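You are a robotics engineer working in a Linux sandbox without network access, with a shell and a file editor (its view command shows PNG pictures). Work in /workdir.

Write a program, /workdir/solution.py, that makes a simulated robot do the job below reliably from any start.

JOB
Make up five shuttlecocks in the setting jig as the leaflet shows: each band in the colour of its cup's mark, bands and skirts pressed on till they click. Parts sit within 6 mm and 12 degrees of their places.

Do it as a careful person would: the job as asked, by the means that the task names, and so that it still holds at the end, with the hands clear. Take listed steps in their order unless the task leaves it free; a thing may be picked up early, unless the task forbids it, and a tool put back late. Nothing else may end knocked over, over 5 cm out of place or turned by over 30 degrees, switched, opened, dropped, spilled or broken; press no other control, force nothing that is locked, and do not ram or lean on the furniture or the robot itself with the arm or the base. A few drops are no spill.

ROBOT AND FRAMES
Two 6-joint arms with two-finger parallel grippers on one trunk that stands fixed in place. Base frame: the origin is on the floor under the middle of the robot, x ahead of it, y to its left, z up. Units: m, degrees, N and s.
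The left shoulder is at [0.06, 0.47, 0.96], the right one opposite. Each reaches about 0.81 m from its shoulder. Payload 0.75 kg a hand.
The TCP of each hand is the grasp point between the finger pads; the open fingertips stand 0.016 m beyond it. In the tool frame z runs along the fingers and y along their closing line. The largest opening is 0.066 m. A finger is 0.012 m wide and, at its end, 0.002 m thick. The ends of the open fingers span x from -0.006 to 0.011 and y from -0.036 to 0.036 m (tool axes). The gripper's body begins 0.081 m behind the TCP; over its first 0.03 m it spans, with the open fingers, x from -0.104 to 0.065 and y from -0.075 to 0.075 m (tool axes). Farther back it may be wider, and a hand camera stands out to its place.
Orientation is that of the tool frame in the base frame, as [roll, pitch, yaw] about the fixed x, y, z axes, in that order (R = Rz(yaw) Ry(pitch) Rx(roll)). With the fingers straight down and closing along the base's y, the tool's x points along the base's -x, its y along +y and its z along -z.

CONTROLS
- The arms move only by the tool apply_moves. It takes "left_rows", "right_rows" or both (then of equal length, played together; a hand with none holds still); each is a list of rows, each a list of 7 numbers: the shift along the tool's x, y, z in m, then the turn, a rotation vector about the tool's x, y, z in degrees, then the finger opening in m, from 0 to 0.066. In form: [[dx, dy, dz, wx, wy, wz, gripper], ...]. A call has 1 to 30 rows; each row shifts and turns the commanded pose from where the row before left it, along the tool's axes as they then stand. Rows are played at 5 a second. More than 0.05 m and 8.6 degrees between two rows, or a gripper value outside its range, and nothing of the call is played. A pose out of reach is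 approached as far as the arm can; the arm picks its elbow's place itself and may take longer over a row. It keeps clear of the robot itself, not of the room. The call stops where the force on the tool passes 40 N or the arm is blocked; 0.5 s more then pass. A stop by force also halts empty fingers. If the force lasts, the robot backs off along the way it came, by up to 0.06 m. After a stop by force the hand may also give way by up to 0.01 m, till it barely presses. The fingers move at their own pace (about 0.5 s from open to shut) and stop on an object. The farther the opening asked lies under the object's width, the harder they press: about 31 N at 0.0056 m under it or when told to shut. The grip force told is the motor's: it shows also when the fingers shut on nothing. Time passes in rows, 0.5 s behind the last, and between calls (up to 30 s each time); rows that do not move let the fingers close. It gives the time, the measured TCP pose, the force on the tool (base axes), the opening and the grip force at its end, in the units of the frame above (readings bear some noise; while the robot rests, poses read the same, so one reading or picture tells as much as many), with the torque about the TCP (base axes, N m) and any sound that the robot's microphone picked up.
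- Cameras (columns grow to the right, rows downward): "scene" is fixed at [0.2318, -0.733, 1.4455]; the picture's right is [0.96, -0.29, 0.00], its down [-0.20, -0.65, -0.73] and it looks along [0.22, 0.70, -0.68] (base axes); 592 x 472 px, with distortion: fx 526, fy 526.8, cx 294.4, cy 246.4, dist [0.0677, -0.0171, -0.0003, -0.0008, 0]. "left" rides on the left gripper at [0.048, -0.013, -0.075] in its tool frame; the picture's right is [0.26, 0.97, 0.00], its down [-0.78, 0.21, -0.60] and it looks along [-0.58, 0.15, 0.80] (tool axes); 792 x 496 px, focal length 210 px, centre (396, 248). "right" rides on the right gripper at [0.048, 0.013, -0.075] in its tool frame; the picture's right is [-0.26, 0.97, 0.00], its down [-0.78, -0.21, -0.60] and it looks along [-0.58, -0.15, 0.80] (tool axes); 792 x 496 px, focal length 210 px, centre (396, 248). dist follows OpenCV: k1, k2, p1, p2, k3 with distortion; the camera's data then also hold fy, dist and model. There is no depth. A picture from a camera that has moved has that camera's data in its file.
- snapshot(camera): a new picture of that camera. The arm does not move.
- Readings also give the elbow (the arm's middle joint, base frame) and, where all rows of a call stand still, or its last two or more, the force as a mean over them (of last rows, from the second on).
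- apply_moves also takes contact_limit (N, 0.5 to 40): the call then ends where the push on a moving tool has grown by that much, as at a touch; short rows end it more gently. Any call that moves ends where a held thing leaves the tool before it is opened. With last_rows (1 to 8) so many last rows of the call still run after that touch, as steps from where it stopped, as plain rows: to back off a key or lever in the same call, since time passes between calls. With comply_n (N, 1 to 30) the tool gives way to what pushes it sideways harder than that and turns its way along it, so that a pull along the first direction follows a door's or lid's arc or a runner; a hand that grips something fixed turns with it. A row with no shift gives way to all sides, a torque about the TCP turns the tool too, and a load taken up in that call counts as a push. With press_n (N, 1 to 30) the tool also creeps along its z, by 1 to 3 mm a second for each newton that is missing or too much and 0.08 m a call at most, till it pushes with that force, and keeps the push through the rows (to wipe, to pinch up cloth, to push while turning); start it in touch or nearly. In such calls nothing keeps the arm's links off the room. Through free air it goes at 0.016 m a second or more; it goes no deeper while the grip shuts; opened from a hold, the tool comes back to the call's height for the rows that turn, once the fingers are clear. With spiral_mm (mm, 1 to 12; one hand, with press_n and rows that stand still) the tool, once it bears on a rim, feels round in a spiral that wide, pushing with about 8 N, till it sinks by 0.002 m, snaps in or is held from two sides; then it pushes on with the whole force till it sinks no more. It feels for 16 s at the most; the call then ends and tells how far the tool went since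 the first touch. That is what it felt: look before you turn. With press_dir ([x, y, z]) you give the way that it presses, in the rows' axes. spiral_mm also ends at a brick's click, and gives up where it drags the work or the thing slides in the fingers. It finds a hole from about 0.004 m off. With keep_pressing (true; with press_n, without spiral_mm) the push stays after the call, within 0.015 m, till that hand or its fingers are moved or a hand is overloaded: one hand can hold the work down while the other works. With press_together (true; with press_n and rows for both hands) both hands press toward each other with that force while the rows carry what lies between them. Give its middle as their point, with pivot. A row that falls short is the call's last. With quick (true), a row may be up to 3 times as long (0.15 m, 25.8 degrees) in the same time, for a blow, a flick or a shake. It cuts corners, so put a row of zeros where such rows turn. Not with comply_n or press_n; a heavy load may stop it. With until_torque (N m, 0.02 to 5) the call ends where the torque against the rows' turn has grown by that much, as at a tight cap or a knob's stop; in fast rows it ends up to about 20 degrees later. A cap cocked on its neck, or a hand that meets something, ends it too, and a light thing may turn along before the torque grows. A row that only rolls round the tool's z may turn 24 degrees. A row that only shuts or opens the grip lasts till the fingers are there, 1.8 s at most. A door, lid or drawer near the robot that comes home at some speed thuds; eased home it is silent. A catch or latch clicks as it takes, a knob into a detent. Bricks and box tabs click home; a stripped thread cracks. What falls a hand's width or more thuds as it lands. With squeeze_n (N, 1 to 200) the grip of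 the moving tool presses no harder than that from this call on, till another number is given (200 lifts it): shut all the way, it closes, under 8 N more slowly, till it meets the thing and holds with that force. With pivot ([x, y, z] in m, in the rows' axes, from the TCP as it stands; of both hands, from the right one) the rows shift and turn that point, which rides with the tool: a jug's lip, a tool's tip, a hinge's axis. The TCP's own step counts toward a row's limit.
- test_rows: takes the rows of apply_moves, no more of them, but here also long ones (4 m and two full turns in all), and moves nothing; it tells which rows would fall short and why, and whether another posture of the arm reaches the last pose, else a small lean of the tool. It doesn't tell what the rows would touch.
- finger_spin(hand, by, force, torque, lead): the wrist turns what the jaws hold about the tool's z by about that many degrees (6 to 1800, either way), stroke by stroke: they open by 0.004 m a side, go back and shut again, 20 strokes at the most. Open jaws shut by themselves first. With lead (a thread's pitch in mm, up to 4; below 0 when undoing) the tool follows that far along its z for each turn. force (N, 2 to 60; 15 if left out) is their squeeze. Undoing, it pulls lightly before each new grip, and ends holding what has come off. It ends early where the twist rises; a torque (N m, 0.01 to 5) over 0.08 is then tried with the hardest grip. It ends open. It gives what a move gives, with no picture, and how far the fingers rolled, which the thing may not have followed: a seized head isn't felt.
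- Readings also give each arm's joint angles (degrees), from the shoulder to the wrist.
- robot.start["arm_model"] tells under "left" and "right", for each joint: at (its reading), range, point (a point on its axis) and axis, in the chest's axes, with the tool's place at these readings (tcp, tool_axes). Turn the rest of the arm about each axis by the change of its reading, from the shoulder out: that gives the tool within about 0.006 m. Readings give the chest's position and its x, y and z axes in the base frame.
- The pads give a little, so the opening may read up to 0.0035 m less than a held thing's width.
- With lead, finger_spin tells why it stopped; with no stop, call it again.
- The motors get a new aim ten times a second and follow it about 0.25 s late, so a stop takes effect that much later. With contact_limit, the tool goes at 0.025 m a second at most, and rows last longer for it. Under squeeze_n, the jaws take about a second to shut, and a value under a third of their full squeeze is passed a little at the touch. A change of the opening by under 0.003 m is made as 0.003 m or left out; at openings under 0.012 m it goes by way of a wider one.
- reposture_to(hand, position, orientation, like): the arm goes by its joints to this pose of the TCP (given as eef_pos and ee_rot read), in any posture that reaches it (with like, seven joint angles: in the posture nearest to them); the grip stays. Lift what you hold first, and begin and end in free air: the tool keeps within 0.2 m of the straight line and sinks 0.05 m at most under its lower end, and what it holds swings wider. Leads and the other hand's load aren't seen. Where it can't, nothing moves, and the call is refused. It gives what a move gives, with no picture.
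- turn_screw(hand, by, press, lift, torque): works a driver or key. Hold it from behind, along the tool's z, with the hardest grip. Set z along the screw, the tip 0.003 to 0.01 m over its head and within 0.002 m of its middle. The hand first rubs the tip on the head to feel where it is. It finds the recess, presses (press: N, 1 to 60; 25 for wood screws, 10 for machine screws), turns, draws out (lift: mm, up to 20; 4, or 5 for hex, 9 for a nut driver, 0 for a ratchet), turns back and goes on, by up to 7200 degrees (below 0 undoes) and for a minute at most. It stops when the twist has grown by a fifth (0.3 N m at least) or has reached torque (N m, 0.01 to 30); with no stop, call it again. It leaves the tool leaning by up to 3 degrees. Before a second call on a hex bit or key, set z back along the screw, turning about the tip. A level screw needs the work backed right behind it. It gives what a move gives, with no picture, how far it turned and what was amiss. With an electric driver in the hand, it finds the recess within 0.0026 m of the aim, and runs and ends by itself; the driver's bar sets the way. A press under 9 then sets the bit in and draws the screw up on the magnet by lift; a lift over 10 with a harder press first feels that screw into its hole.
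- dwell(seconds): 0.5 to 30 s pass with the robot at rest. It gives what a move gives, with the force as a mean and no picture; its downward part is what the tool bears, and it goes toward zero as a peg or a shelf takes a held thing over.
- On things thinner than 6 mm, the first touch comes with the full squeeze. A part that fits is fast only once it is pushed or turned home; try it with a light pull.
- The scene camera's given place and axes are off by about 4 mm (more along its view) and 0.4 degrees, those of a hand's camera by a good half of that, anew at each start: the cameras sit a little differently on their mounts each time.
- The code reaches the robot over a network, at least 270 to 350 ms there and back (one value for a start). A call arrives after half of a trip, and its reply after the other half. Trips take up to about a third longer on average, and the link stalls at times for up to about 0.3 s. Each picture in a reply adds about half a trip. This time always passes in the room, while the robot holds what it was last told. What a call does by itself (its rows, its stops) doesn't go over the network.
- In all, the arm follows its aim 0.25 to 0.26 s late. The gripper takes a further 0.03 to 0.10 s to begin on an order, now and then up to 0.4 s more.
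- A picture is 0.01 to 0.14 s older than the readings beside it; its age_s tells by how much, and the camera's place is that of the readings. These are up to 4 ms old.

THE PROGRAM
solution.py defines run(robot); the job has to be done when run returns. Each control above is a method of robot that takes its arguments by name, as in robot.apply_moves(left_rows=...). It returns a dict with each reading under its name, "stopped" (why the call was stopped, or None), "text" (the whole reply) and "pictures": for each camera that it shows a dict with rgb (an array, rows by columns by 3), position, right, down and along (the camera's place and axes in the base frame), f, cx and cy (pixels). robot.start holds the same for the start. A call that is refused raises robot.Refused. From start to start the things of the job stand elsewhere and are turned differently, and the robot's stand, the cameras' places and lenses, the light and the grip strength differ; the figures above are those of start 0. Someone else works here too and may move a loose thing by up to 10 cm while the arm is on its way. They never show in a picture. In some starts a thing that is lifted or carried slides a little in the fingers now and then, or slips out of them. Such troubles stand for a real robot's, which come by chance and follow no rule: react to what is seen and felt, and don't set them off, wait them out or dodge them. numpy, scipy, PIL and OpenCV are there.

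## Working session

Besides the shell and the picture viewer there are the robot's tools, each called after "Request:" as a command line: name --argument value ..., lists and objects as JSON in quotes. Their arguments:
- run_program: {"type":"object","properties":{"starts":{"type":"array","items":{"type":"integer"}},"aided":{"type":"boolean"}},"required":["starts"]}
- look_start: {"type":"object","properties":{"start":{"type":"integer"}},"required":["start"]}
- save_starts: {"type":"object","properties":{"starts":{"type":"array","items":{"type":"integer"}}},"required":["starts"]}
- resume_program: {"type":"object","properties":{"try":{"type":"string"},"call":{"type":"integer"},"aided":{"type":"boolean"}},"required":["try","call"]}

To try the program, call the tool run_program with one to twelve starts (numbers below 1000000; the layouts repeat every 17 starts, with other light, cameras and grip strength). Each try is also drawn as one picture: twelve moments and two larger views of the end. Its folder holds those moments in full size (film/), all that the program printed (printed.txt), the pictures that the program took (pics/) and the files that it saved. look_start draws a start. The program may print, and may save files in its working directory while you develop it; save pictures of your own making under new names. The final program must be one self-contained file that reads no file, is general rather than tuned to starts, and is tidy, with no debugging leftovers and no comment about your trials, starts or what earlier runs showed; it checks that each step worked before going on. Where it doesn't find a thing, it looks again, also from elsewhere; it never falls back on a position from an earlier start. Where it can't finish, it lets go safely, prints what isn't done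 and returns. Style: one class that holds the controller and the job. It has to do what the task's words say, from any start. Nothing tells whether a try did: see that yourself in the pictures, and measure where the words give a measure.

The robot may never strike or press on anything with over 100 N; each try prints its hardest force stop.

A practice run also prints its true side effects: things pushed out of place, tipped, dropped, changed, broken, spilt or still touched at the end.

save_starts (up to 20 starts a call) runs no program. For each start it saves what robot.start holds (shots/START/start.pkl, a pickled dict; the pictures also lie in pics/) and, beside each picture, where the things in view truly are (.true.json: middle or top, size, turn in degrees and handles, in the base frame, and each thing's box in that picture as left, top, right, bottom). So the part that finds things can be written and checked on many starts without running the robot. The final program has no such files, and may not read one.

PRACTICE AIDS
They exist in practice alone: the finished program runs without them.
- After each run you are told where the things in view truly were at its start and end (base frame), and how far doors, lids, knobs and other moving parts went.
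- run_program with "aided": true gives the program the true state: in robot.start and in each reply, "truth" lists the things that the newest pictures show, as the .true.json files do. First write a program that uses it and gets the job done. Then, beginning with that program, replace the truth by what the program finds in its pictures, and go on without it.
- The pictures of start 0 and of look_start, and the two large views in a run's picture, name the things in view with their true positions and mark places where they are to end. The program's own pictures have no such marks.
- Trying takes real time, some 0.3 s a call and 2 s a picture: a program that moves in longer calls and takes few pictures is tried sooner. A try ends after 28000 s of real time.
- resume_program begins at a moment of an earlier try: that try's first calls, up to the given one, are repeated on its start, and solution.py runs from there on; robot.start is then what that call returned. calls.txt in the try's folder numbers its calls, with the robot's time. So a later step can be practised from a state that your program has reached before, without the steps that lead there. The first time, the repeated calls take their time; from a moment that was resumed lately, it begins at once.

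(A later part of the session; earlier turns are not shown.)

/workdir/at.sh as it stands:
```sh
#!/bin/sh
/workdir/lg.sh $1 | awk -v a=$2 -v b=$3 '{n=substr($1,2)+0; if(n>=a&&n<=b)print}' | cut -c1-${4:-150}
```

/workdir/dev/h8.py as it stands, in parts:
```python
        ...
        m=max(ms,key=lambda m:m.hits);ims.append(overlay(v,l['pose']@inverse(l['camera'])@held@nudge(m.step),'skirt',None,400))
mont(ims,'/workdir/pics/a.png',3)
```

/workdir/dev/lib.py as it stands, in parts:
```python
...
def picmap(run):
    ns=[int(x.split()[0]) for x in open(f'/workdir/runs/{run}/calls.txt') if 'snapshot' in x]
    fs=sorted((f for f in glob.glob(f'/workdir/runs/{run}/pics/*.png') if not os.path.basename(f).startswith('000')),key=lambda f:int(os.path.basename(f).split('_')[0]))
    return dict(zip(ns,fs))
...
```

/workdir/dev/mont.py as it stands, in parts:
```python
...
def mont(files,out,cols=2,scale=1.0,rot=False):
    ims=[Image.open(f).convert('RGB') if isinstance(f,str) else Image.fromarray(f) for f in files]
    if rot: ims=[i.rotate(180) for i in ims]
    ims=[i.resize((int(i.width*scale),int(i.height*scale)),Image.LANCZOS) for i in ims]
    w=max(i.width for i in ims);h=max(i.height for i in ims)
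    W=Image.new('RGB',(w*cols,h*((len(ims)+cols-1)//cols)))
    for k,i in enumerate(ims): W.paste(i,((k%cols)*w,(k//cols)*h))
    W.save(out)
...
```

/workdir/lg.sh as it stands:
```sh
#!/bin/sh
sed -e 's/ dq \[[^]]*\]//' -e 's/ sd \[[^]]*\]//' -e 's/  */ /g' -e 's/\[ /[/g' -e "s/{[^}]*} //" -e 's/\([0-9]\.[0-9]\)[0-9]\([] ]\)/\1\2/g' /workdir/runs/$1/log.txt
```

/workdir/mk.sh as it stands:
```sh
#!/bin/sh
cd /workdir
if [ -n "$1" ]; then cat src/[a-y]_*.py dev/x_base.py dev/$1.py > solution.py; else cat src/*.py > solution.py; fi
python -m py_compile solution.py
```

```bash
cd /workdir && ./at.sh 039_start258 305 336 170 | grep -v push; echo; ./at.sh 039_start268 535 553 170 | grep -v push; echo; ./at.sh 039_start261 402 416 170; echo; ./at.sh 039_start255 756 760 170
```

```text
[305] grip r 0 w 25.5 6.3 at [-0.2 69.7 39.2]
[306] grip r 18 w 25.0 26.5 at [-0.5 69.3 38.8]
[307] go r at [-1.5 67.1 45.2] err [-2.3 -0.4 -3.6] top 49 w 25.0
[307] PUT 3 [130. -64. 8.4]/0 q [41. 70. 43. 7. 33. -9.]
[308] go r at [126.2 -67.1 61.4] err [-2.3 0.4 -3.9] top 72 w 25.0
[309] look r cork put innov [-0.3 -0.1 0.7] [-0.1 -0. 0. ] 245 0.73
[309] LOAD [0.2 -0. -0.1] [0.1 0.4] q 0.8 w 25.0 
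[310] go r at [127.9 -66.9 55.4] err [-0.5 -0.6 -0.8] top 62 w 25.0
[323] grip r 37 w 36.9 0.2 at [129.7 -68.2 42.2]
[324] go r at [128.7 -69.3 59.5] err [-1.4 -0.1 -2.7] top 62 w 36.9
[325] look r cork put innov [0. 0. -0.4] [-0. -0. 0.] 236 0.74
[325] refine cork [130. -64. 8.4]/0 step [4.6 0.6 -0.4] [1.7 -10.8] q 0.82/178 
[325] PUT ok 
[325] PICK right cork [132.7 -60.2 8. ]/11 grasp 27 q [40. 68. 50. 14. 24. -14.]
[326] go r at [127.9 -66.6 106.6] err [0.5 0.3 0.5] top 106 w 36.9
[327] look r cork pick innov [-0.1 0.3 0.2] [-0. -0. 0.] 354 0.84
[327] refine cork [132.7 -60.2 8. ]/11 step [-3.5 -0.5 2.1] [-2. 4.8] q 0.78/160 
[328] go r at [126.7 -67.1 56.2] err [0.4 0.1 -1.5] top 107 w 36.9
[329] look r cork pick innov [-0.1 -0.3 0.3] [-0. -0. -0.] 226 0.69
[329] refine cork [130.5 -63.4 9.4]/6 step [3.3 0.1 -1.5] [1.1 -4.5] q 0.83/179 
[331] go r at [127.8 -67.2 44.8] err [0.3 -0.2 1.1] top 55 w 36.9
[334] grip r 0 w 34.8 5.1 at [127.6 -67. 41.2]
[335] grip r 28 w 34.6 27.5 at [127.7 -67. 41.1]
[335] PICK FAILED
[336] grip r 47 w 46.5 0.1 at [128.3 -66.6 41.4]

[542] look l skirt put innov [0. -0.3 -0.3] [0. -0. -0.] 231 0.87
[542] LOAD [-0.2 -0.1 0. ] [0. -0.] q 0.5 w 62.3 
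[543] grip l 74 w 66.0 0.1 at [126.5 -61.2 93.5]
[544] go l at [126.5 -61.3 129. ] err [0. -0.1 1.5] top 127 w 66.0
[545] look l skirt put innov [0.1 -0. 0.1] [0. -0. 0.] 189 0.88
[545] refine skirt [130. -64. 25.6]/0 step [-0.4 0.2 0.5] [0.5 -0.1] q 0.60/208 
[545] PUT ok 
[545] PICK right skirt [130. -64. 25.6]/0 grasp 33 q [42. 66. 38. -3. 43. 15.]
[546] go l at [-51.1 355.2 227.4] err [-0.1 0.9 0.2] top 229 w 66.0
[548] go r at [115. -74.9 127.9] err [-0.1 0. -0.5] top 228 w 65.7
[549] look r skirt pick innov [-0.1 0.5 0.3] [0. -0. 0.] 336 0.83
[549] refine skirt [130. -64. 25.6]/0 step [-0.8 0.2 0.3] [-0.2 4.5] q 0.48/201 
[549] refine cone [245.7 -156.5 0. ]/0 step [-0.6 -0.7 -0.3] [-0.5 -2.3] q 0.78/78 
[549] refine cone [128.6 -230. 0. ]/0 step [-0.2 -0.1 -0. ] [-0.6 0.4] q 0.75/15 
[550] go r at [119. -74.5 115.6] err [-0.8 0.5 0. ] top 128 w 65.7
[551] look r skirt pick innov [0. 0.2 -0.1] [-0. -0. -0.] 338 0.84
[551] refine skirt [129.2 -63.8 25.9]/4 step [-1.1 0.2 0.2] [0.3 3.9] q 0.44/193 
[551] PICK FAILED
[552] go r at [119.2 -75.1 137.1] err [-0.2 -0.8 1.6] top 135 w 65.7
[552] SURVEY
[553] go r at [-51.1 -452.1 229.8] err [0.1 0.3 1.1] top 232 w 65.7

[402] go r at [130.2 102.8 65.9] err [1. -0.4 2.5] top 63 w 37.6
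[402] PUT ok 
[402] PICK right band red [0. -266. 16.]/0 grasp 8 q [22. 25. 126. -6. 22. 10.]
[403] go r at [2.1 -266.1 105.1] err [0.3 -0.5 0.1] top 112 w 37.6
[404] look r band pick innov [-0. 0. 0.3] [0. 0. 0.] 217 0.87
[404] refine band [0. -266. 16.]/0 step [-0. -0.1 0.4] [0.2 0.1] q 0.92/54 
[404] refine cone [-54.1 -127.1 0. ]/0 step [-0. -1.1 1.5] [2.1 -0. ] q 0.52/181 
[404] refine cone [84.6 -223.6 0. ]/0 step [0.4 0.3 -0.3] [0.9 -1.7] q 0.73/32 
[404] refine cone [-4.4 -404.3 0. ]/0 step [-0.3 0.3 0.8] [-2.1 -0.7] q 0.68/124 
[405] go r at [0.6 -265.2 42.7] err [-0.6 0.7 -0.9] top 105 w 37.6
[406] look r band pick innov [-0.1 0.1 -0. ] [0. 0. 0.] 125 0.87
[406] refine band [0. -266. 16.]/0 step [0.2 -0.2 -0.2] [-0.2 -3. ] q 0.94/72 
[406] refine cone [-54.1 -127.1 0. ]/0 step [-0.2 0.7 0.2] [1.4 1.6] q 0.22/55 
[406] refine cone [84.6 -223.6 0. ]/0 step [1.8 1.1 -1. ] [1.7 -2.2] q 0.69/60 
[406] refine cone [-4.4 -404.3 0. ]/0 step [0.1 -0.7 -0.3] [-3.6 -0.8] q 0.59/194 
[407] go r at [-0.1 -266. 35.5] err [-1.6 0.3 -0.5] top 43 w 37.6
[408] push 0 z 33.6 err [-0.2 0.1 -0.1] F [-2. 1. 4.] w 37.6
[409] grip r 0 w 26.1 7.7 at [1.2 -265.7 33.6]
[410] grip r 19 w 25.7 32.2 at [1.2 -265.7 33.6]
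[411] go r at [1.9 -265.6 44.4] err [0.7 -0.2 0.8] top 44 w 25.7
[411] PUT 2 [130. 20. 25.]/0 q [44. 62. 53. -3. 59. 5.]
[412] TEXT STOP ['stopped in row 23 (right hand): the held thing left the tool; the commanded pose is now the measured one']
[412] go r at [129.8 20.2 90.1] err [-1.3 0.6 27.6] top 108 w 18.8
[412] PUT FAILED 
[413] go r at [131.5 22. 153.3] err [2.5 0. 13.2] top 140 w 18.8
[414] SURVEY
[415] go r at [47.8 -300.4 230.5] err [0.6 -0.1 0.6] top 232 w 18.8

[756] HOME L15 ok 
[756] PICK right cone [183.4 -290.3 0. ]/0 grasp 15 q [19. 49. 72. 2. 44. -5.]
[757] go l at [-2.5 401.2 229.8] err [-0.2 -0.5 1.2] top 229 w 24.1
[759] go r at [182.9 -290.6 104.8] err [-0.4 -0.2 -0.7] top 227 w 39.4
[760] look r cone pick innov [0.1 -0.8 0.6] [-0.1 -0. 0. ] 110 0.96
[760] refine cone [183.4 -290.3 0. ]/0 step [0. 0. 0.] [0. 0.] q 0.00/91 
[760] PICK FAILED
```

```bash
cd /workdir && ./mk.sh && cp -r src old/src_040 && cp solution.py old/solution_040.py && tail -12 solution.py && md5sum solution.py
```

```text
        left += ['a band or skirt that was heard to pop off again'] * self.popped
        print(f'Not done: {", ".join(left)}.' if left else 'All five shuttlecocks are made up.')


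def run(robot):
    job = ShuttleJob(robot)
    try:
        job.work()
    except (RuntimeError, robot.Refused) as error:
        print(f'Giving up: {error}')
    finally:
        job.finish()
85ff52f0dc5e795654ae5ea360450a0e  solution.py
```

Request:
run_program --starts '[271,272,274,275,276,279,283,285]'

```text
start 271: the program ran to its end; ended at 2780 s after 1053 calls; force stops 0; side effects: none; picture: runs/040_start271/film.png
truly, at the start (base frame, m): blank cork middle [0.437, 0.279, 0.763], turned -173.0 degrees; setting cone middle [0.583, -0.367, 0.775], turned -59.0 degrees; blank cork middle [0.435, 0.218, 0.757], turned -90.0 degrees; setting cone middle [0.489, -0.016, 0.775], turned 92.0 degrees; blank cork middle [0.435, 0.17, 0.757], turned -90.0 degrees; setting cone middle [0.665, -0.076, 0.775], turned -167.0 degrees; blank cork middle [0.435, 0.122, 0.757], turned -90.0 degrees; setting cone middle [0.688, -0.367, 0.775], turned -131.0 degrees; blank cork middle [0.435, 0.074, 0.757], turned -90.0 degrees; setting cone middle [0.587, -0.23, 0.775], turned -128.0 degrees; green speed band middle [0.435, -0.12, 0.759], turned 90.0 degrees; glued skirt middle [0.5, 0.358, 0.781], turned 90.0 degrees; blue speed band middle [0.435, -0.024, 0.759], turned 90.0 degrees; glued skirt middle [0.59, 0.358, 0.781], turned 90.0 degrees; red speed band middle [0.435, -0.216, 0.759], turned 90.0 degrees; glued skirt middle [0.455, 0.442, 0.781], turned 90.0 degrees
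truly, at the end (base frame, m): setting cone middle [0.565, -0.098, 0.816], turned -34.0 degrees; setting cone middle [0.565, 0.238, 0.816], turned 118.0 degrees; setting cone middle [0.565, 0.07, 0.816], turned -35.0 degrees; setting cone middle [0.565, -0.014, 0.816], turned -95.0 degrees; setting cone middle [0.565, 0.154, 0.816], turned -54.0 degrees; green speed band middle [0.565, -0.098, 0.768], turned 80.0 degrees; glued skirt middle [0.565, 0.154, 0.799], turned 103.0 degrees; blue speed band middle [0.565, 0.154, 0.768], turned 175.0 degrees; glued skirt middle [0.565, 0.07, 0.799], turned 64.0 degrees; red speed band middle [0.565, 0.07, 0.768], turned 111.0 degrees; glued skirt middle [0.565, 0.238, 0.799], turned 66.0 degrees; glued skirt middle [0.565, -0.098, 0.799], turned 125.0 degrees; green speed band middle [0.565, 0.238, 0.768], turned 138.0 degrees; glued skirt middle [0.565, -0.014, 0.799], turned -11.0 degrees; used frame middle [0.486, -0.513, 0.757], turned 70.0 degrees; used cork middle [0.477, -0.538, 0.753], turned 70.0 degrees
All five shuttlecocks are made up.

start 272: the program ran to its end; ended at 3862 s after 1142 calls; force stops 1, the hardest at 40 N; side effects: batch band on the floor; picture: runs/040_start272/film.png
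truly, at the start (base frame, m): blank cork middle [0.385, 0.216, 0.757], turned -90.0 degrees; setting cone middle [0.596, -0.177, 0.775], turned 155.0 degrees; blank cork middle [0.385, 0.168, 0.757], turned -90.0 degrees; setting cone middle [0.568, -0.29, 0.775], turned -10.0 degrees; blank cork middle [0.385, 0.12, 0.757], turned -90.0 degrees; setting cone middle [0.45, -0.42, 0.775], turned -102.0 degrees; blank cork middle [0.385, 0.072, 0.757], turned -90.0 degrees; setting cone middle [0.446, -0.029, 0.775], turned -48.0 degrees; blank cork middle [0.385, 0.024, 0.757], turned -90.0 degrees; setting cone middle [0.497, -0.321, 0.775], turned -50.0 degrees; green speed band middle [0.385, -0.17, 0.759], turned 90.0 degrees; glued skirt middle [0.478, 0.265, 0.76], turned 47.0 degrees; blue speed band middle [0.385, -0.074, 0.759], turned 90.0 degrees; glued skirt middle [0.54, 0.308, 0.781], turned 90.0 degrees; red speed band middle [0.385, -0.266, 0.759], turned 90.0 degrees; glued skirt middle [0.405, 0.392, 0.781], turned 90.0 degrees
truly, at the end (base frame, m): setting cone middle [0.596, -0.177, 0.775], turned 155.0 degrees; blank cork middle [0.515, 0.104, 0.76], turned -92.0 degrees; setting cone middle [0.568, -0.29, 0.775], turned -10.0 degrees; blank cork middle [0.515, -0.148, 0.76], turned -115.0 degrees; setting cone middle [0.45, -0.42, 0.775], turned -102.0 degrees; blank cork middle [0.515, 0.02, 0.76], turned -88.0 degrees; setting cone middle [0.515, 0.188, 0.816], turned -36.0 degrees; blank cork middle [0.515, -0.064, 0.759], turned -100.0 degrees; setting cone middle [0.497, -0.321, 0.775], turned -50.0 degrees; green speed band middle [0.515, 0.188, 0.768], turned 44.0 degrees; glued skirt middle [0.54, 0.308, 0.781], turned 124.0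 degrees; blue speed band middle [0.515, 0.104, 0.768], turned 47.0 degrees; glued skirt middle [0.45, 0.308, 0.781], turned 94.0 degrees; red speed band middle [0.515, 0.02, 0.769], turned 32.0 degrees; glued skirt middle [0.515, 0.188, 0.799], turned 63.0 degrees; blue speed band middle [0.515, -0.064, 0.768], turned 90.0 degrees
Giving up: no band could be fitted in cup 5
Not done: the band of cup 5, the skirt of cup 5, the skirt of cup 4, the skirt of cup 3, the skirt of cup 2, the cone of cup 2, the cone of cup 3, the cone of cup 4, the cone of cup 5, a band or skirt that was heard to pop off again.

start 274: the program ran to its end; ended at 2397 s after 953 calls; force stops 0; side effects: none; picture: runs/040_start274/film.png
truly, at the start (base frame, m): blank cork middle [0.335, 0.166, 0.757], turned -90.0 degrees; setting cone middle [0.383, -0.418, 0.775], turned 113.0 degrees; blank cork middle [0.335, 0.118, 0.757], turned -90.0 degrees; setting cone middle [0.559, -0.187, 0.775], turned -83.0 degrees; blank cork middle [0.335, 0.07, 0.757], turned -90.0 degrees; setting cone middle [0.315, -0.397, 0.775], turned -109.0 degrees; blank cork middle [0.335, 0.022, 0.757], turned -90.0 degrees; setting cone middle [0.448, -0.419, 0.775], turned 56.0 degrees; blank cork middle [0.335, -0.026, 0.757], turned -90.0 degrees; setting cone middle [0.64, -0.32, 0.775], turned 18.0 degrees; green speed band middle [0.335, -0.22, 0.759], turned 90.0 degrees; glued skirt middle [0.4, 0.258, 0.781], turned 90.0 degrees; blue speed band middle [0.335, -0.124, 0.759], turned 90.0 degrees; glued skirt middle [0.49, 0.258, 0.781], turned 90.0 degrees; red speed band middle [0.335, -0.316, 0.759], turned 90.0 degrees; glued skirt middle [0.355, 0.342, 0.781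], turned 90.0 degrees
truly, at the end (base frame, m): setting cone middle [0.465, -0.198, 0.817], turned 138.0 degrees; setting cone middle [0.465, 0.138, 0.817], turned -24.0 degrees; setting cone middle [0.465, -0.114, 0.817], turned -85.0 degrees; setting cone middle [0.465, -0.03, 0.817], turned 104.0 degrees; setting cone middle [0.465, 0.054, 0.816], turned 55.0 degrees; green speed band middle [0.465, -0.198, 0.768], turned 77.0 degrees; glued skirt middle [0.465, 0.054, 0.799], turned 62.0 degrees; blue speed band middle [0.465, 0.054, 0.768], turned -172.0 degrees; glued skirt middle [0.465, -0.114, 0.799], turned 97.0 degrees; red speed band middle [0.465, -0.03, 0.768], turned 140.0 degrees; glued skirt middle [0.465, 0.138, 0.799], turned 81.0 degrees; blue speed band middle [0.465, -0.114, 0.768], turned 91.0 degrees; glued skirt middle [0.465, -0.03, 0.799], turned 77.0 degrees; green speed band middle [0.465, 0.138, 0.768], turned 65.0 degrees; glued skirt middle [0.465, -0.198, 0.799], turned 43.0 degrees; red tape gun middle [0.464, 0.534, 0.769], turned 10.0 degrees
All five shuttlecocks are made up.

start 275: the program ran to its end; ended at 2339 s after 920 calls; force stops 0; side effects: none; picture: runs/040_start275/film.png
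truly, at the start (base frame, m): blank cork middle [0.435, 0.266, 0.757], turned -90.0 degrees; setting cone middle [0.669, 0.176, 0.775], turned 62.0 degrees; blank cork middle [0.435, 0.218, 0.757], turned -90.0 degrees; setting cone middle [0.377, -0.277, 0.775], turned 101.0 degrees; blank cork middle [0.435, 0.17, 0.757], turned -90.0 degrees; setting cone middle [0.663, -0.051, 0.775], turned 115.0 degrees; blank cork middle [0.435, 0.122, 0.757], turned -90.0 degrees; setting cone middle [0.692, -0.276, 0.775], turned 158.0 degrees; blank cork middle [0.435, 0.074, 0.757], turned -90.0 degrees; setting cone middle [0.45, -0.324, 0.775], turned -146.0 degrees; green speed band middle [0.435, -0.12, 0.759], turned 90.0 degrees; glued skirt middle [0.5, 0.358, 0.781], turned 90.0 degrees; blue speed band middle [0.435, -0.024, 0.759], turned 90.0 degrees; glued skirt middle [0.59, 0.358, 0.781], turned 90.0 degrees; red speed band middle [0.435, -0.216, 0.759], turned 90.0 degrees; glued skirt middle [0.455, 0.442, 0.781], turned 90.0 degrees
truly, at the end (base frame, m): setting cone middle [0.566, 0.238, 0.817], turned 61.0 degrees; setting cone middle [0.565, -0.098, 0.817], turned 101.0 degrees; setting cone middle [0.565, 0.07, 0.816], turned -142.0 degrees; setting cone middle [0.565, 0.154, 0.816], turned -113.0 degrees; green speed band middle [0.565, -0.098, 0.768], turned 77.0 degrees; glued skirt middle [0.565, 0.154, 0.799], turned 104.0 degrees; glued skirt middle [0.565, 0.07, 0.799], turned 62.0 degrees; red speed band middle [0.565, 0.07, 0.768], turned 108.0 degrees; glued skirt middle [0.566, 0.238, 0.799], turned 66.0 degrees; blue speed band middle [0.565, -0.014, 0.768], turned 179.0 degrees; glued skirt middle [0.565, -0.098, 0.799], turned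 116.0 degrees; green speed band middle [0.565, 0.238, 0.768], turned 150.0 degrees; glued skirt middle [0.565, -0.014, 0.799], turned 73.0 degrees; used frame middle [0.486, -0.513, 0.757], turned 70.0 degrees; used cork middle [0.477, -0.538, 0.753], turned 70.0 degrees; used cork middle [0.595, -0.468, 0.753], turned -55.0 degrees
All five shuttlecocks are made up.

start 276: the program ran to its end; ended at 2198 s after 890 calls; force stops 0; side effects: none; picture: runs/040_start276/film.png
truly, at the start (base frame, m): blank cork middle [0.335, 0.166, 0.757], turned -90.0 degrees; setting cone middle [0.551, -0.386, 0.775], turned 121.0 degrees; blank cork middle [0.335, 0.118, 0.757], turned -90.0 degrees; setting cone middle [0.391, -0.169, 0.775], turned -137.0 degrees; blank cork middle [0.335, 0.07, 0.757], turned -90.0 degrees; setting cone middle [0.28, -0.254, 0.775], turned 31.0 degrees; blank cork middle [0.335, 0.022, 0.757], turned -90.0 degrees; setting cone middle [0.588, -0.279, 0.775], turned 37.0 degrees; blank cork middle [0.335, -0.026, 0.757], turned -90.0 degrees; setting cone middle [0.423, -0.408, 0.775], turned -178.0 degrees; green speed band middle [0.335, -0.22, 0.759], turned 90.0 degrees; glued skirt middle [0.4, 0.258, 0.781], turned 90.0 degrees; blue speed band middle [0.335, -0.124, 0.759], turned 90.0 degrees; glued skirt middle [0.49, 0.258, 0.781], turned 90.0 degrees; red speed band middle [0.335, -0.316, 0.759], turned 90.0 degrees; glued skirt middle [0.355, 0.342, 0.781], turned 90.0 degrees
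truly, at the end (base frame, m): setting cone middle [0.465, -0.03, 0.816], turned 157.0 degrees; setting cone middle [0.465, 0.138, 0.817], turned -101.0 degrees; setting cone middle [0.465, -0.114, 0.817], turned 18.0 degrees; setting cone middle [0.465, 0.054, 0.816], turned 61.0 degrees; setting cone middle [0.465, -0.198, 0.817], turned -154.0 degrees; green speed band middle [0.465, -0.198, 0.768], turned 78.0 degrees; glued skirt middle [0.465, 0.054, 0.799], turned 69.0 degrees; blue speed band middle [0.465, 0.054, 0.768], turned -179.0 degrees; glued skirt middle [0.465, -0.114, 0.799], turned 98.0 degrees; red speed band middle [0.465, -0.03, 0.768], turned 98.0 degrees; glued skirt middle [0.465, 0.138, 0.799], turned 82.0 degrees; blue speed band middle [0.465, -0.114, 0.768], turned 107.0 degrees; glued skirt middle [0.465, -0.03, 0.799], turned 75.0 degrees; green speed band middle [0.465, 0.138, 0.768], turned 92.0 degrees; glued skirt middle [0.465, -0.198, 0.799], turned 41.0 degrees; red tape gun middle [0.464, 0.534, 0.769], turned 10.0 degrees
All five shuttlecocks are made up.

start 279: the program ran to its end; ended at 2349 s after 941 calls; force stops 0; side effects: none; picture: runs/040_start279/film.png
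truly, at the start (base frame, m): blank cork middle [0.435, 0.266, 0.757], turned -90.0 degrees; setting cone middle [0.376, 0.033, 0.775], turned -13.0 degrees; blank cork middle [0.435, 0.218, 0.757], turned -90.0 degrees; setting cone middle [0.598, -0.274, 0.775], turned -154.0 degrees; blank cork middle [0.435, 0.17, 0.757], turned -90.0 degrees; setting cone middle [0.695, -0.171, 0.775], turned -97.0 degrees; blank cork middle [0.435, 0.122, 0.757], turned -90.0 degrees; setting cone middle [0.606, -0.173, 0.775], turned -11.0 degrees; blank cork middle [0.435, 0.075, 0.759], turned -177.0 degrees; setting cone middle [0.51, -0.152, 0.775], turned 100.0 degrees; green speed band middle [0.435, -0.12, 0.759], turned 90.0 degrees; glued skirt middle [0.5, 0.358, 0.781], turned 90.0 degrees; blue speed band middle [0.435, -0.024, 0.759], turned 90.0 degrees; glued skirt middle [0.59, 0.358, 0.781], turned 90.0 degrees; red speed band middle [0.435, -0.216, 0.759], turned 90.0 degrees; glued skirt middle [0.455, 0.442, 0.781], turned 90.0 degrees
truly, at the end (base frame, m): setting cone middle [0.565, 0.238, 0.817], turned 11.0 degrees; setting cone middle [0.565, 0.07, 0.817], turned -58.0 degrees; setting cone middle [0.565, -0.098, 0.816], turned -96.0 degrees; setting cone middle [0.565, -0.014, 0.817], turned -11.0 degrees; setting cone middle [0.565, 0.154, 0.816], turned 125.0 degrees; green speed band middle [0.565, -0.098, 0.768], turned 92.0 degrees; glued skirt middle [0.565, -0.098, 0.799], turned -30.0 degrees; blue speed band middle [0.565, 0.154, 0.768], turned 164.0 degrees; glued skirt middle [0.565, 0.154, 0.799], turned 102.0 degrees; glued skirt middle [0.565, 0.238, 0.799], turned 67.0 degrees; glued skirt middle [0.565, -0.014, 0.799],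 turned 129.0 degrees; green speed band middle [0.565, 0.238, 0.768], turned 112.0 degrees; glued skirt middle [0.565, 0.07, 0.799], turned 66.0 degrees; used frame middle [0.486, -0.513, 0.757], turned 70.0 degrees; used cork middle [0.477, -0.538, 0.753], turned 70.0 degrees; used cork middle [0.595, -0.468, 0.753], turned -55.0 degrees
All five shuttlecocks are made up.

start 283: the program ran to its end; ended at 2280 s after 935 calls; force stops 0; side effects: none; picture: runs/040_start283/film.png
truly, at the start (base frame, m): blank cork middle [0.385, 0.216, 0.757], turned -90.0 degrees; setting cone middle [0.699, -0.345, 0.775], turned 23.0 degrees; blank cork middle [0.385, 0.168, 0.757], turned -90.0 degrees; setting cone middle [0.452, -0.296, 0.775], turned 135.0 degrees; blank cork middle [0.385, 0.12, 0.757], turned -90.0 degrees; setting cone middle [0.554, -0.229, 0.775], turned -142.0 degrees; blank cork middle [0.385, 0.072, 0.757], turned -90.0 degrees; setting cone middle [0.709, -0.42, 0.775], turned -35.0 degrees; blank cork middle [0.385, 0.024, 0.757], turned -90.0 degrees; setting cone middle [0.568, -0.316, 0.775], turned -35.0 degrees; green speed band middle [0.385, -0.17, 0.759], turned 90.0 degrees; glued skirt middle [0.45, 0.308, 0.781], turned 90.0 degrees; blue speed band middle [0.385, -0.074, 0.759], turned 90.0 degrees; glued skirt middle [0.54, 0.308, 0.781], turned 90.0 degrees; red speed band middle [0.385, -0.266, 0.759], turned 90.0 degrees; glued skirt middle [0.405, 0.392, 0.781], turned 90.0 degrees
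truly, at the end (base frame, m): setting cone middle [0.515, 0.02, 0.816], turned 59.0 degrees; setting cone middle [0.515, 0.104, 0.817], turned 159.0 degrees; setting cone middle [0.515, 0.188, 0.817], turned -94.0 degrees; setting cone middle [0.515, -0.148, 0.816], turned 25.0 degrees; setting cone middle [0.515, -0.064, 0.817], turned -12.0 degrees; green speed band middle [0.515, -0.148, 0.768], turned 78.0 degrees; glued skirt middle [0.515, -0.064, 0.799], turned -27.0 degrees; blue speed band middle [0.515, 0.104, 0.768], turned 172.0 degrees; glued skirt middle [0.515, 0.104, 0.799], turned 38.0 degrees; red speed band middle [0.515, 0.02, 0.768], turned -152.0 degrees; glued skirt middle [0.515, 0.188, 0.799], turned 75.0 degrees; blue speed band middle [0.515, -0.064, 0.768], turned 103.0 degrees; glued skirt middle [0.515, 0.02, 0.799], turned 52.0 degrees; green speed band middle [0.515, 0.188, 0.768], turned 126.0 degrees; glued skirt middle [0.515, -0.148, 0.799], turned 48.0 degrees; used frame middle [0.436, -0.563, 0.757], turned 70.0 degrees
All five shuttlecocks are made up.

start 285: the program ran to its end; ended at 2588 s after 1012 calls; force stops 0; side effects: none; picture: runs/040_start285/film.png
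truly, at the start (base frame, m): blank cork middle [0.434, 0.279, 0.763], turned 32.0 degrees; setting cone middle [0.675, -0.302, 0.775], turned 64.0 degrees; blank cork middle [0.435, 0.218, 0.757], turned -90.0 degrees; setting cone middle [0.68, -0.107, 0.775], turned -76.0 degrees; blank cork middle [0.435, 0.17, 0.757], turned -90.0 degrees; setting cone middle [0.563, -0.18, 0.775], turned -37.0 degrees; blank cork middle [0.435, 0.122, 0.757], turned -90.0 degrees; setting cone middle [0.505, -0.069, 0.775], turned -140.0 degrees; blank cork middle [0.435, 0.074, 0.757], turned -90.0 degrees; setting cone middle [0.553, -0.309, 0.775], turned -8.0 degrees; green speed band middle [0.435, -0.12, 0.759], turned 90.0 degrees; glued skirt middle [0.5, 0.358, 0.781], turned 90.0 degrees; blue speed band middle [0.435, -0.024, 0.759], turned 90.0 degrees; glued skirt middle [0.59, 0.358, 0.781], turned 90.0 degrees; red speed band middle [0.435, -0.216, 0.759], turned 90.0 degrees; glued skirt middle [0.455, 0.442, 0.781], turned 90.0 degrees
truly, at the end (base frame, m): setting cone middle [0.565, -0.098, 0.816], turned 88.0 degrees; setting cone middle [0.565, -0.013, 0.817], turned -64.0 degrees; setting cone middle [0.565, 0.154, 0.816], turned -13.0 degrees; setting cone middle [0.565, 0.238, 0.816], turned -105.0 degrees; setting cone middle [0.565, 0.07, 0.816], turned 29.0 degrees; green speed band middle [0.565, -0.098, 0.768], turned 74.0 degrees; glued skirt middle [0.565, -0.098, 0.799], turned -25.0 degrees; glued skirt middle [0.565, 0.154, 0.799], turned 100.0 degrees; glued skirt middle [0.565, 0.238, 0.799], turned 68.0 degrees; blue speed band middle [0.565, -0.014, 0.768], turned 18.0 degrees; glued skirt middle [0.565, -0.013, 0.799], turned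 126.0 degrees; green speed band middle [0.565, 0.238, 0.768], turned 138.0 degrees; glued skirt middle [0.565, 0.07, 0.799], turned 66.0 degrees; used frame middle [0.486, -0.513, 0.757], turned 70.0 degrees; used cork middle [0.477, -0.538, 0.753], turned 70.0 degrees; used cork middle [0.595, -0.468, 0.753], turned -55.0 degrees
All five shuttlecocks are made up.
```

```bash
cd /workdir/runs/040_start272 && ls . film | head -40; ls pics | wc -l; head -5 calls.txt | cut -c1-300; grep -n -iE "heard|stop|left the" calls.txt | cut -c1-260
```

```text
.:
calls.txt
film
film.png
pics
printed.txt
solution.py

film:
00_0s.png
01_107s.png
02_180s.png
03_375s.png
04_714s.png
05_1130s.png
06_1392s.png
07_1905s.png
08_2493s.png
09_3135s.png
10_3509s.png
11_3862s.png
648
1 2.1 s reposture_to
2 3.9 s reposture_to
3 4.2 s snapshot
4 4.7 s snapshot
5 5.2 s snapshot
```

View /workdir/runs/040_start272/film.png

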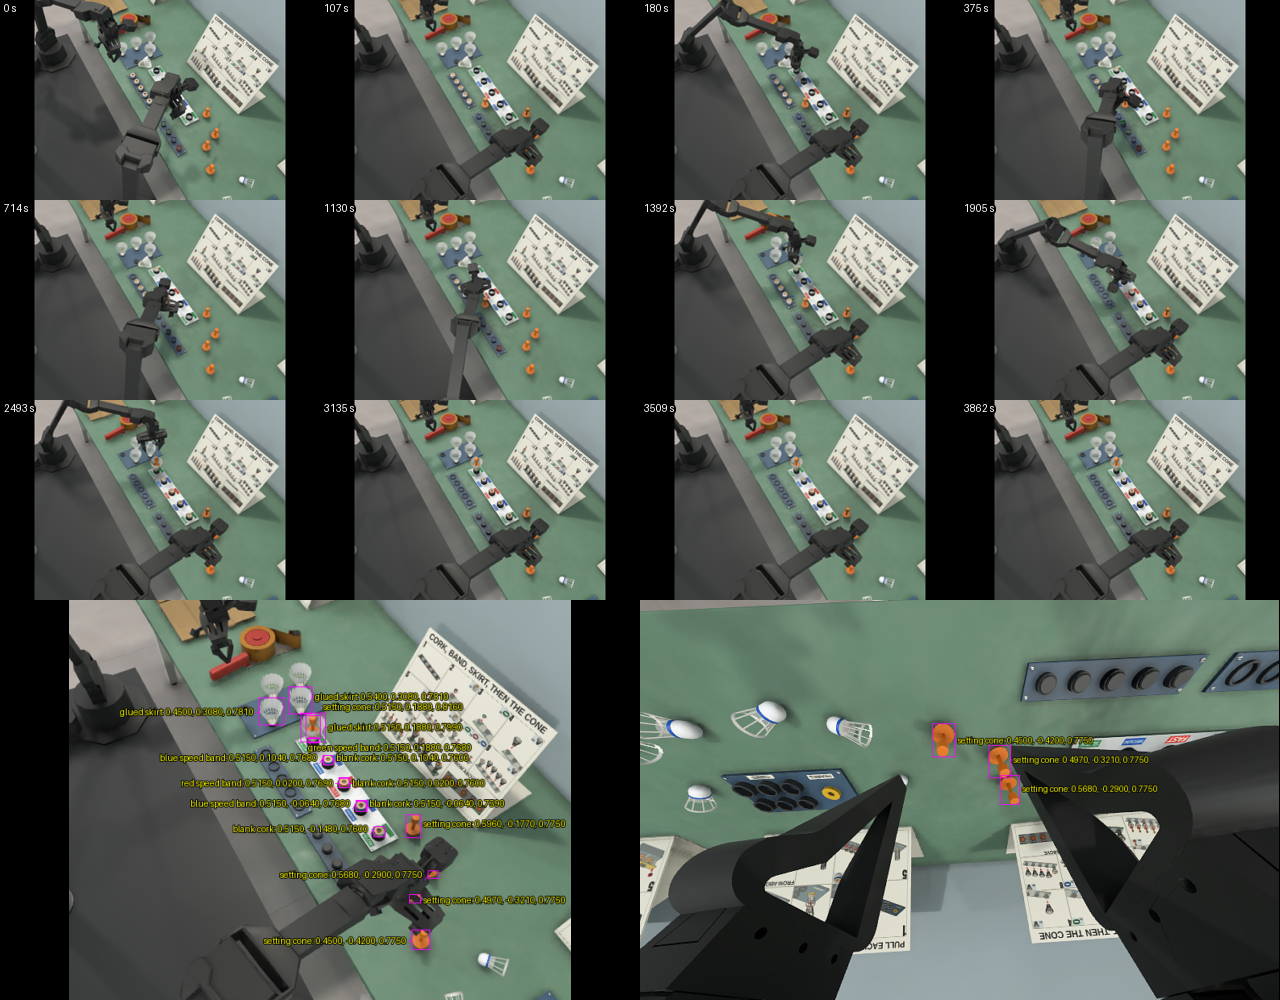

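```bash
cd /workdir/dev && cat > v3.py <<'E'
from lib import *
ims=[]
for a in sys.argv[1:]:
    run,ns=a.split(':');P=picmap(run)
    for n in map(int,ns.split(',')):
        n=min(k for k in P if k>=n)
        im=np.array(Image.open(P[n]).convert('RGB')); cv2.putText(im,'%s %d'%(run,n),(5,20),0,.6,(255,255,0)); ims.append(cv2.resize(im,(600,376)))
mont(ims,'/workdir/pics/a.png',2)
E
python - <<'E'
import re
L=[l.split() for l in open('/workdir/runs/040_start272/calls.txt')]
print(' '.join('%s:%s%s'%(l[0],l[3][0],'(%s)'%l[1].split('.')[0] if l[3][0]=='s' else '') for l in L[30:150]))
E
ls ../runs/040_start272/pics | head -8
```

```text
31:a 32:s(64) 33:a 34:s(69) 35:a 36:s(73) 37:a 38:r 39:a 40:a 41:s(116) 42:a 43:s(123) 44:a 45:s(130) 46:a 47:s(141) 48:a 49:s(147) 50:a 51:a 52:a 53:a 54:a 55:a 56:a 57:a 58:s(166) 59:a 60:a 61:a 62:a 63:a 64:a 65:a 66:a 67:a 68:a 69:a 70:a 71:a 72:a 73:a 74:a 75:a 76:a 77:a 78:a 79:a 80:a 81:s(212) 82:a 83:s(219) 84:a 85:s(225) 86:a 87:a 88:a 89:a 90:a 91:a 92:a 93:a 94:a 95:a 96:a 97:a 98:a 99:a 100:a 101:a 102:a 103:a 104:a 105:r 106:a 107:a 108:r 109:s(285) 110:a 111:s(289) 112:a 113:s(293) 114:a 115:s(298) 116:a 117:s(303) 118:a 119:s(307) 120:a 121:r 122:r 123:a 124:s(321) 125:a 126:s(325) 127:a 128:s(330) 129:a 130:s(335) 131:a 132:s(339) 133:a 134:s(375) 135:a 136:s(382) 137:a 138:s(389) 139:a 140:a 141:r 142:a 143:a 144:s(408) 145:a 146:s(415) 147:a 148:s(421) 149:a 150:a
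000_left.json
000_left.png
000_right.json
000_right.png
000_scene.json
000_scene.png
003_left.json
003_left.png
```

```bash
cd /workdir/dev && sed -n 84,109p ../runs/040_start272/calls.txt | tr '\n' ';' ; OMP_NUM_THREADS=1 python v3.py 040_start272:81,83,85,115,124,126
```

```text
84 225.0 s apply_moves;85 225.2 s snapshot;86 228.4 s apply_moves;87 230.4 s apply_moves;88 232.8 s apply_moves;89 234.2 s apply_moves;90 236.8 s apply_moves;91 239.4 s apply_moves;92 244.6 s apply_moves;93 247.9 s apply_moves;94 249.5 s apply_moves;95 250.9 s apply_moves;96 253.9 s apply_moves;97 257.3 s apply_moves;98 259.5 s apply_moves;99 261.2 s apply_moves;100 262.8 s apply_moves;101 264.2 s apply_moves;102 266.2 s apply_moves;103 267.6 s apply_moves;104 273.8 s apply_moves;105 274.8 s reposture_to;106 281.6 s apply_moves;107 284.0 s apply_moves;108 285.0 s reposture_to;109 285.2 s snapshot;
```

View /workdir/pics/a.png

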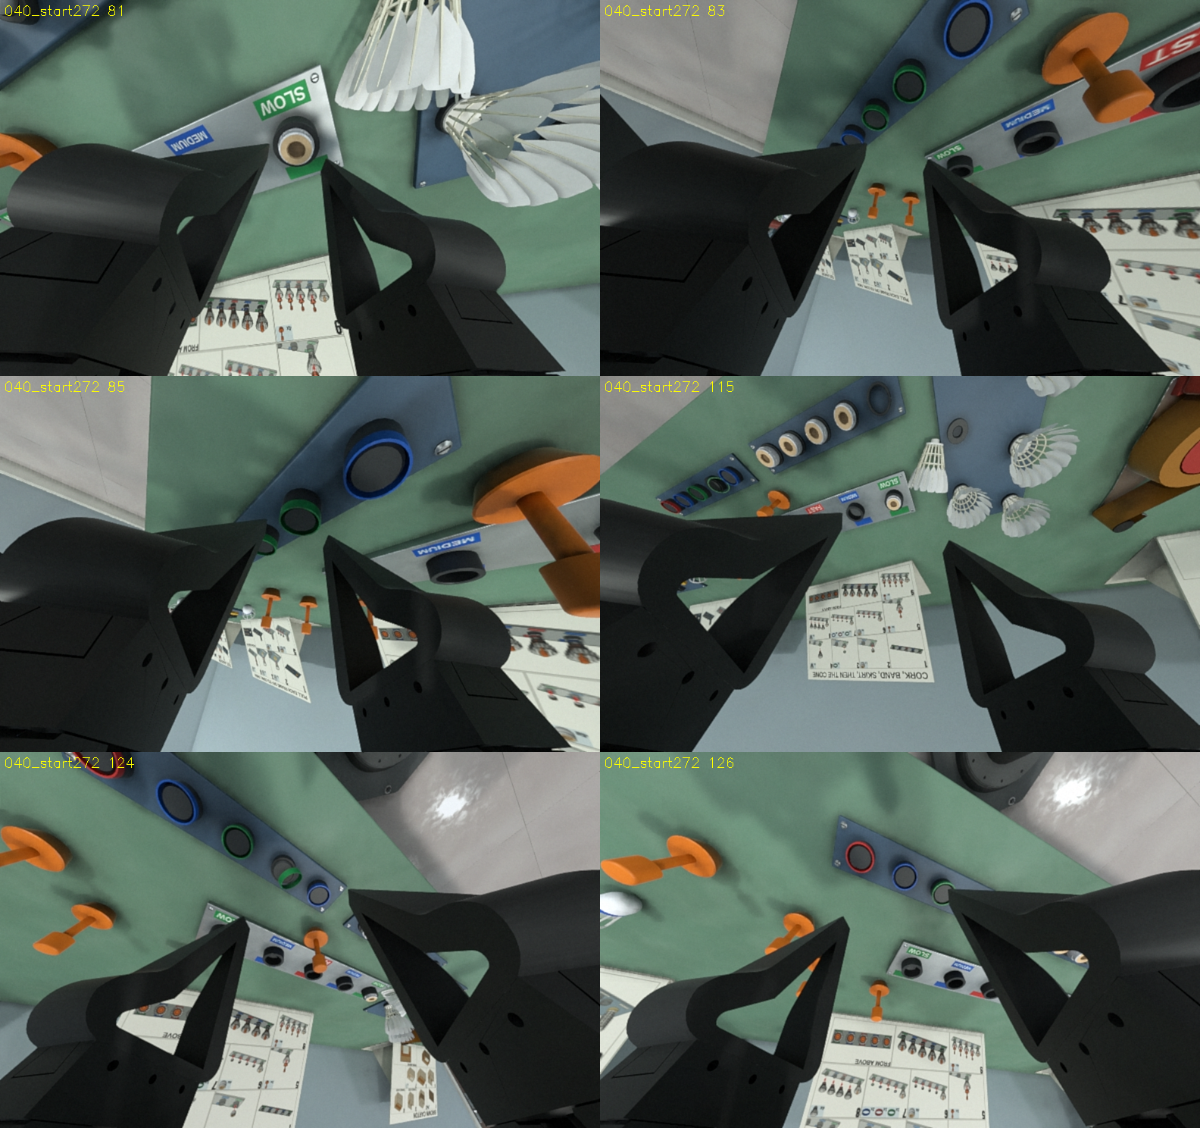

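```bash
cd /workdir/dev && python - <<'E'
L=[l.split() for l in open('/workdir/runs/040_start272/calls.txt')]
print(' '.join('%s(%s)'%(l[0],l[1].split('.')[0]) if l[3][0]=='s' else l[3][0] for l in L[130:330]))
E
OMP_NUM_THREADS=1 python v3.py 040_start272:134,136,138,152,154,156
```

```text
a 132(339) a 134(375) a 136(382) a 138(389) a a r a a 144(408) a 146(415) a 148(421) a a 151(439) a 153(444) a a a a a a a a a a a a a a a r 170(484) a 172(487) a 174(491) a 176(497) a 178(502) a 180(506) a r a 184(518) a 186(523) a 188(527) a 190(533) a 192(537) a 194(573) a 196(580) a 198(586) a a r a a 204(606) a 206(612) a 208(619) a 210(632) a 212(637) a a a a a a a a a a a r a a r 228(677) a 230(681) a 232(685) a 234(691) a 236(696) a 238(700) a r r a 243(713) a 245(718) a 247(722) a 249(728) a 251(732) a 253(768) a 255(775) a 257(781) a r a a 262(798) a 264(804) a 266(811) a a 269(821) a 271(827) a 273(834) a a 276(844) a 278(850) a 280(857) a r a 284(900) a 286(907) a 288(914) a a 291(924) a 293(930) a 295(937) a a 298(947) a 300(954) a 302(961) a a r a a 308(979) a 310(987) a 312(994) a a 315(1004) a 317(1011) a 319(1017) a r a 323(1060) a 325(1065) a a a a a
```

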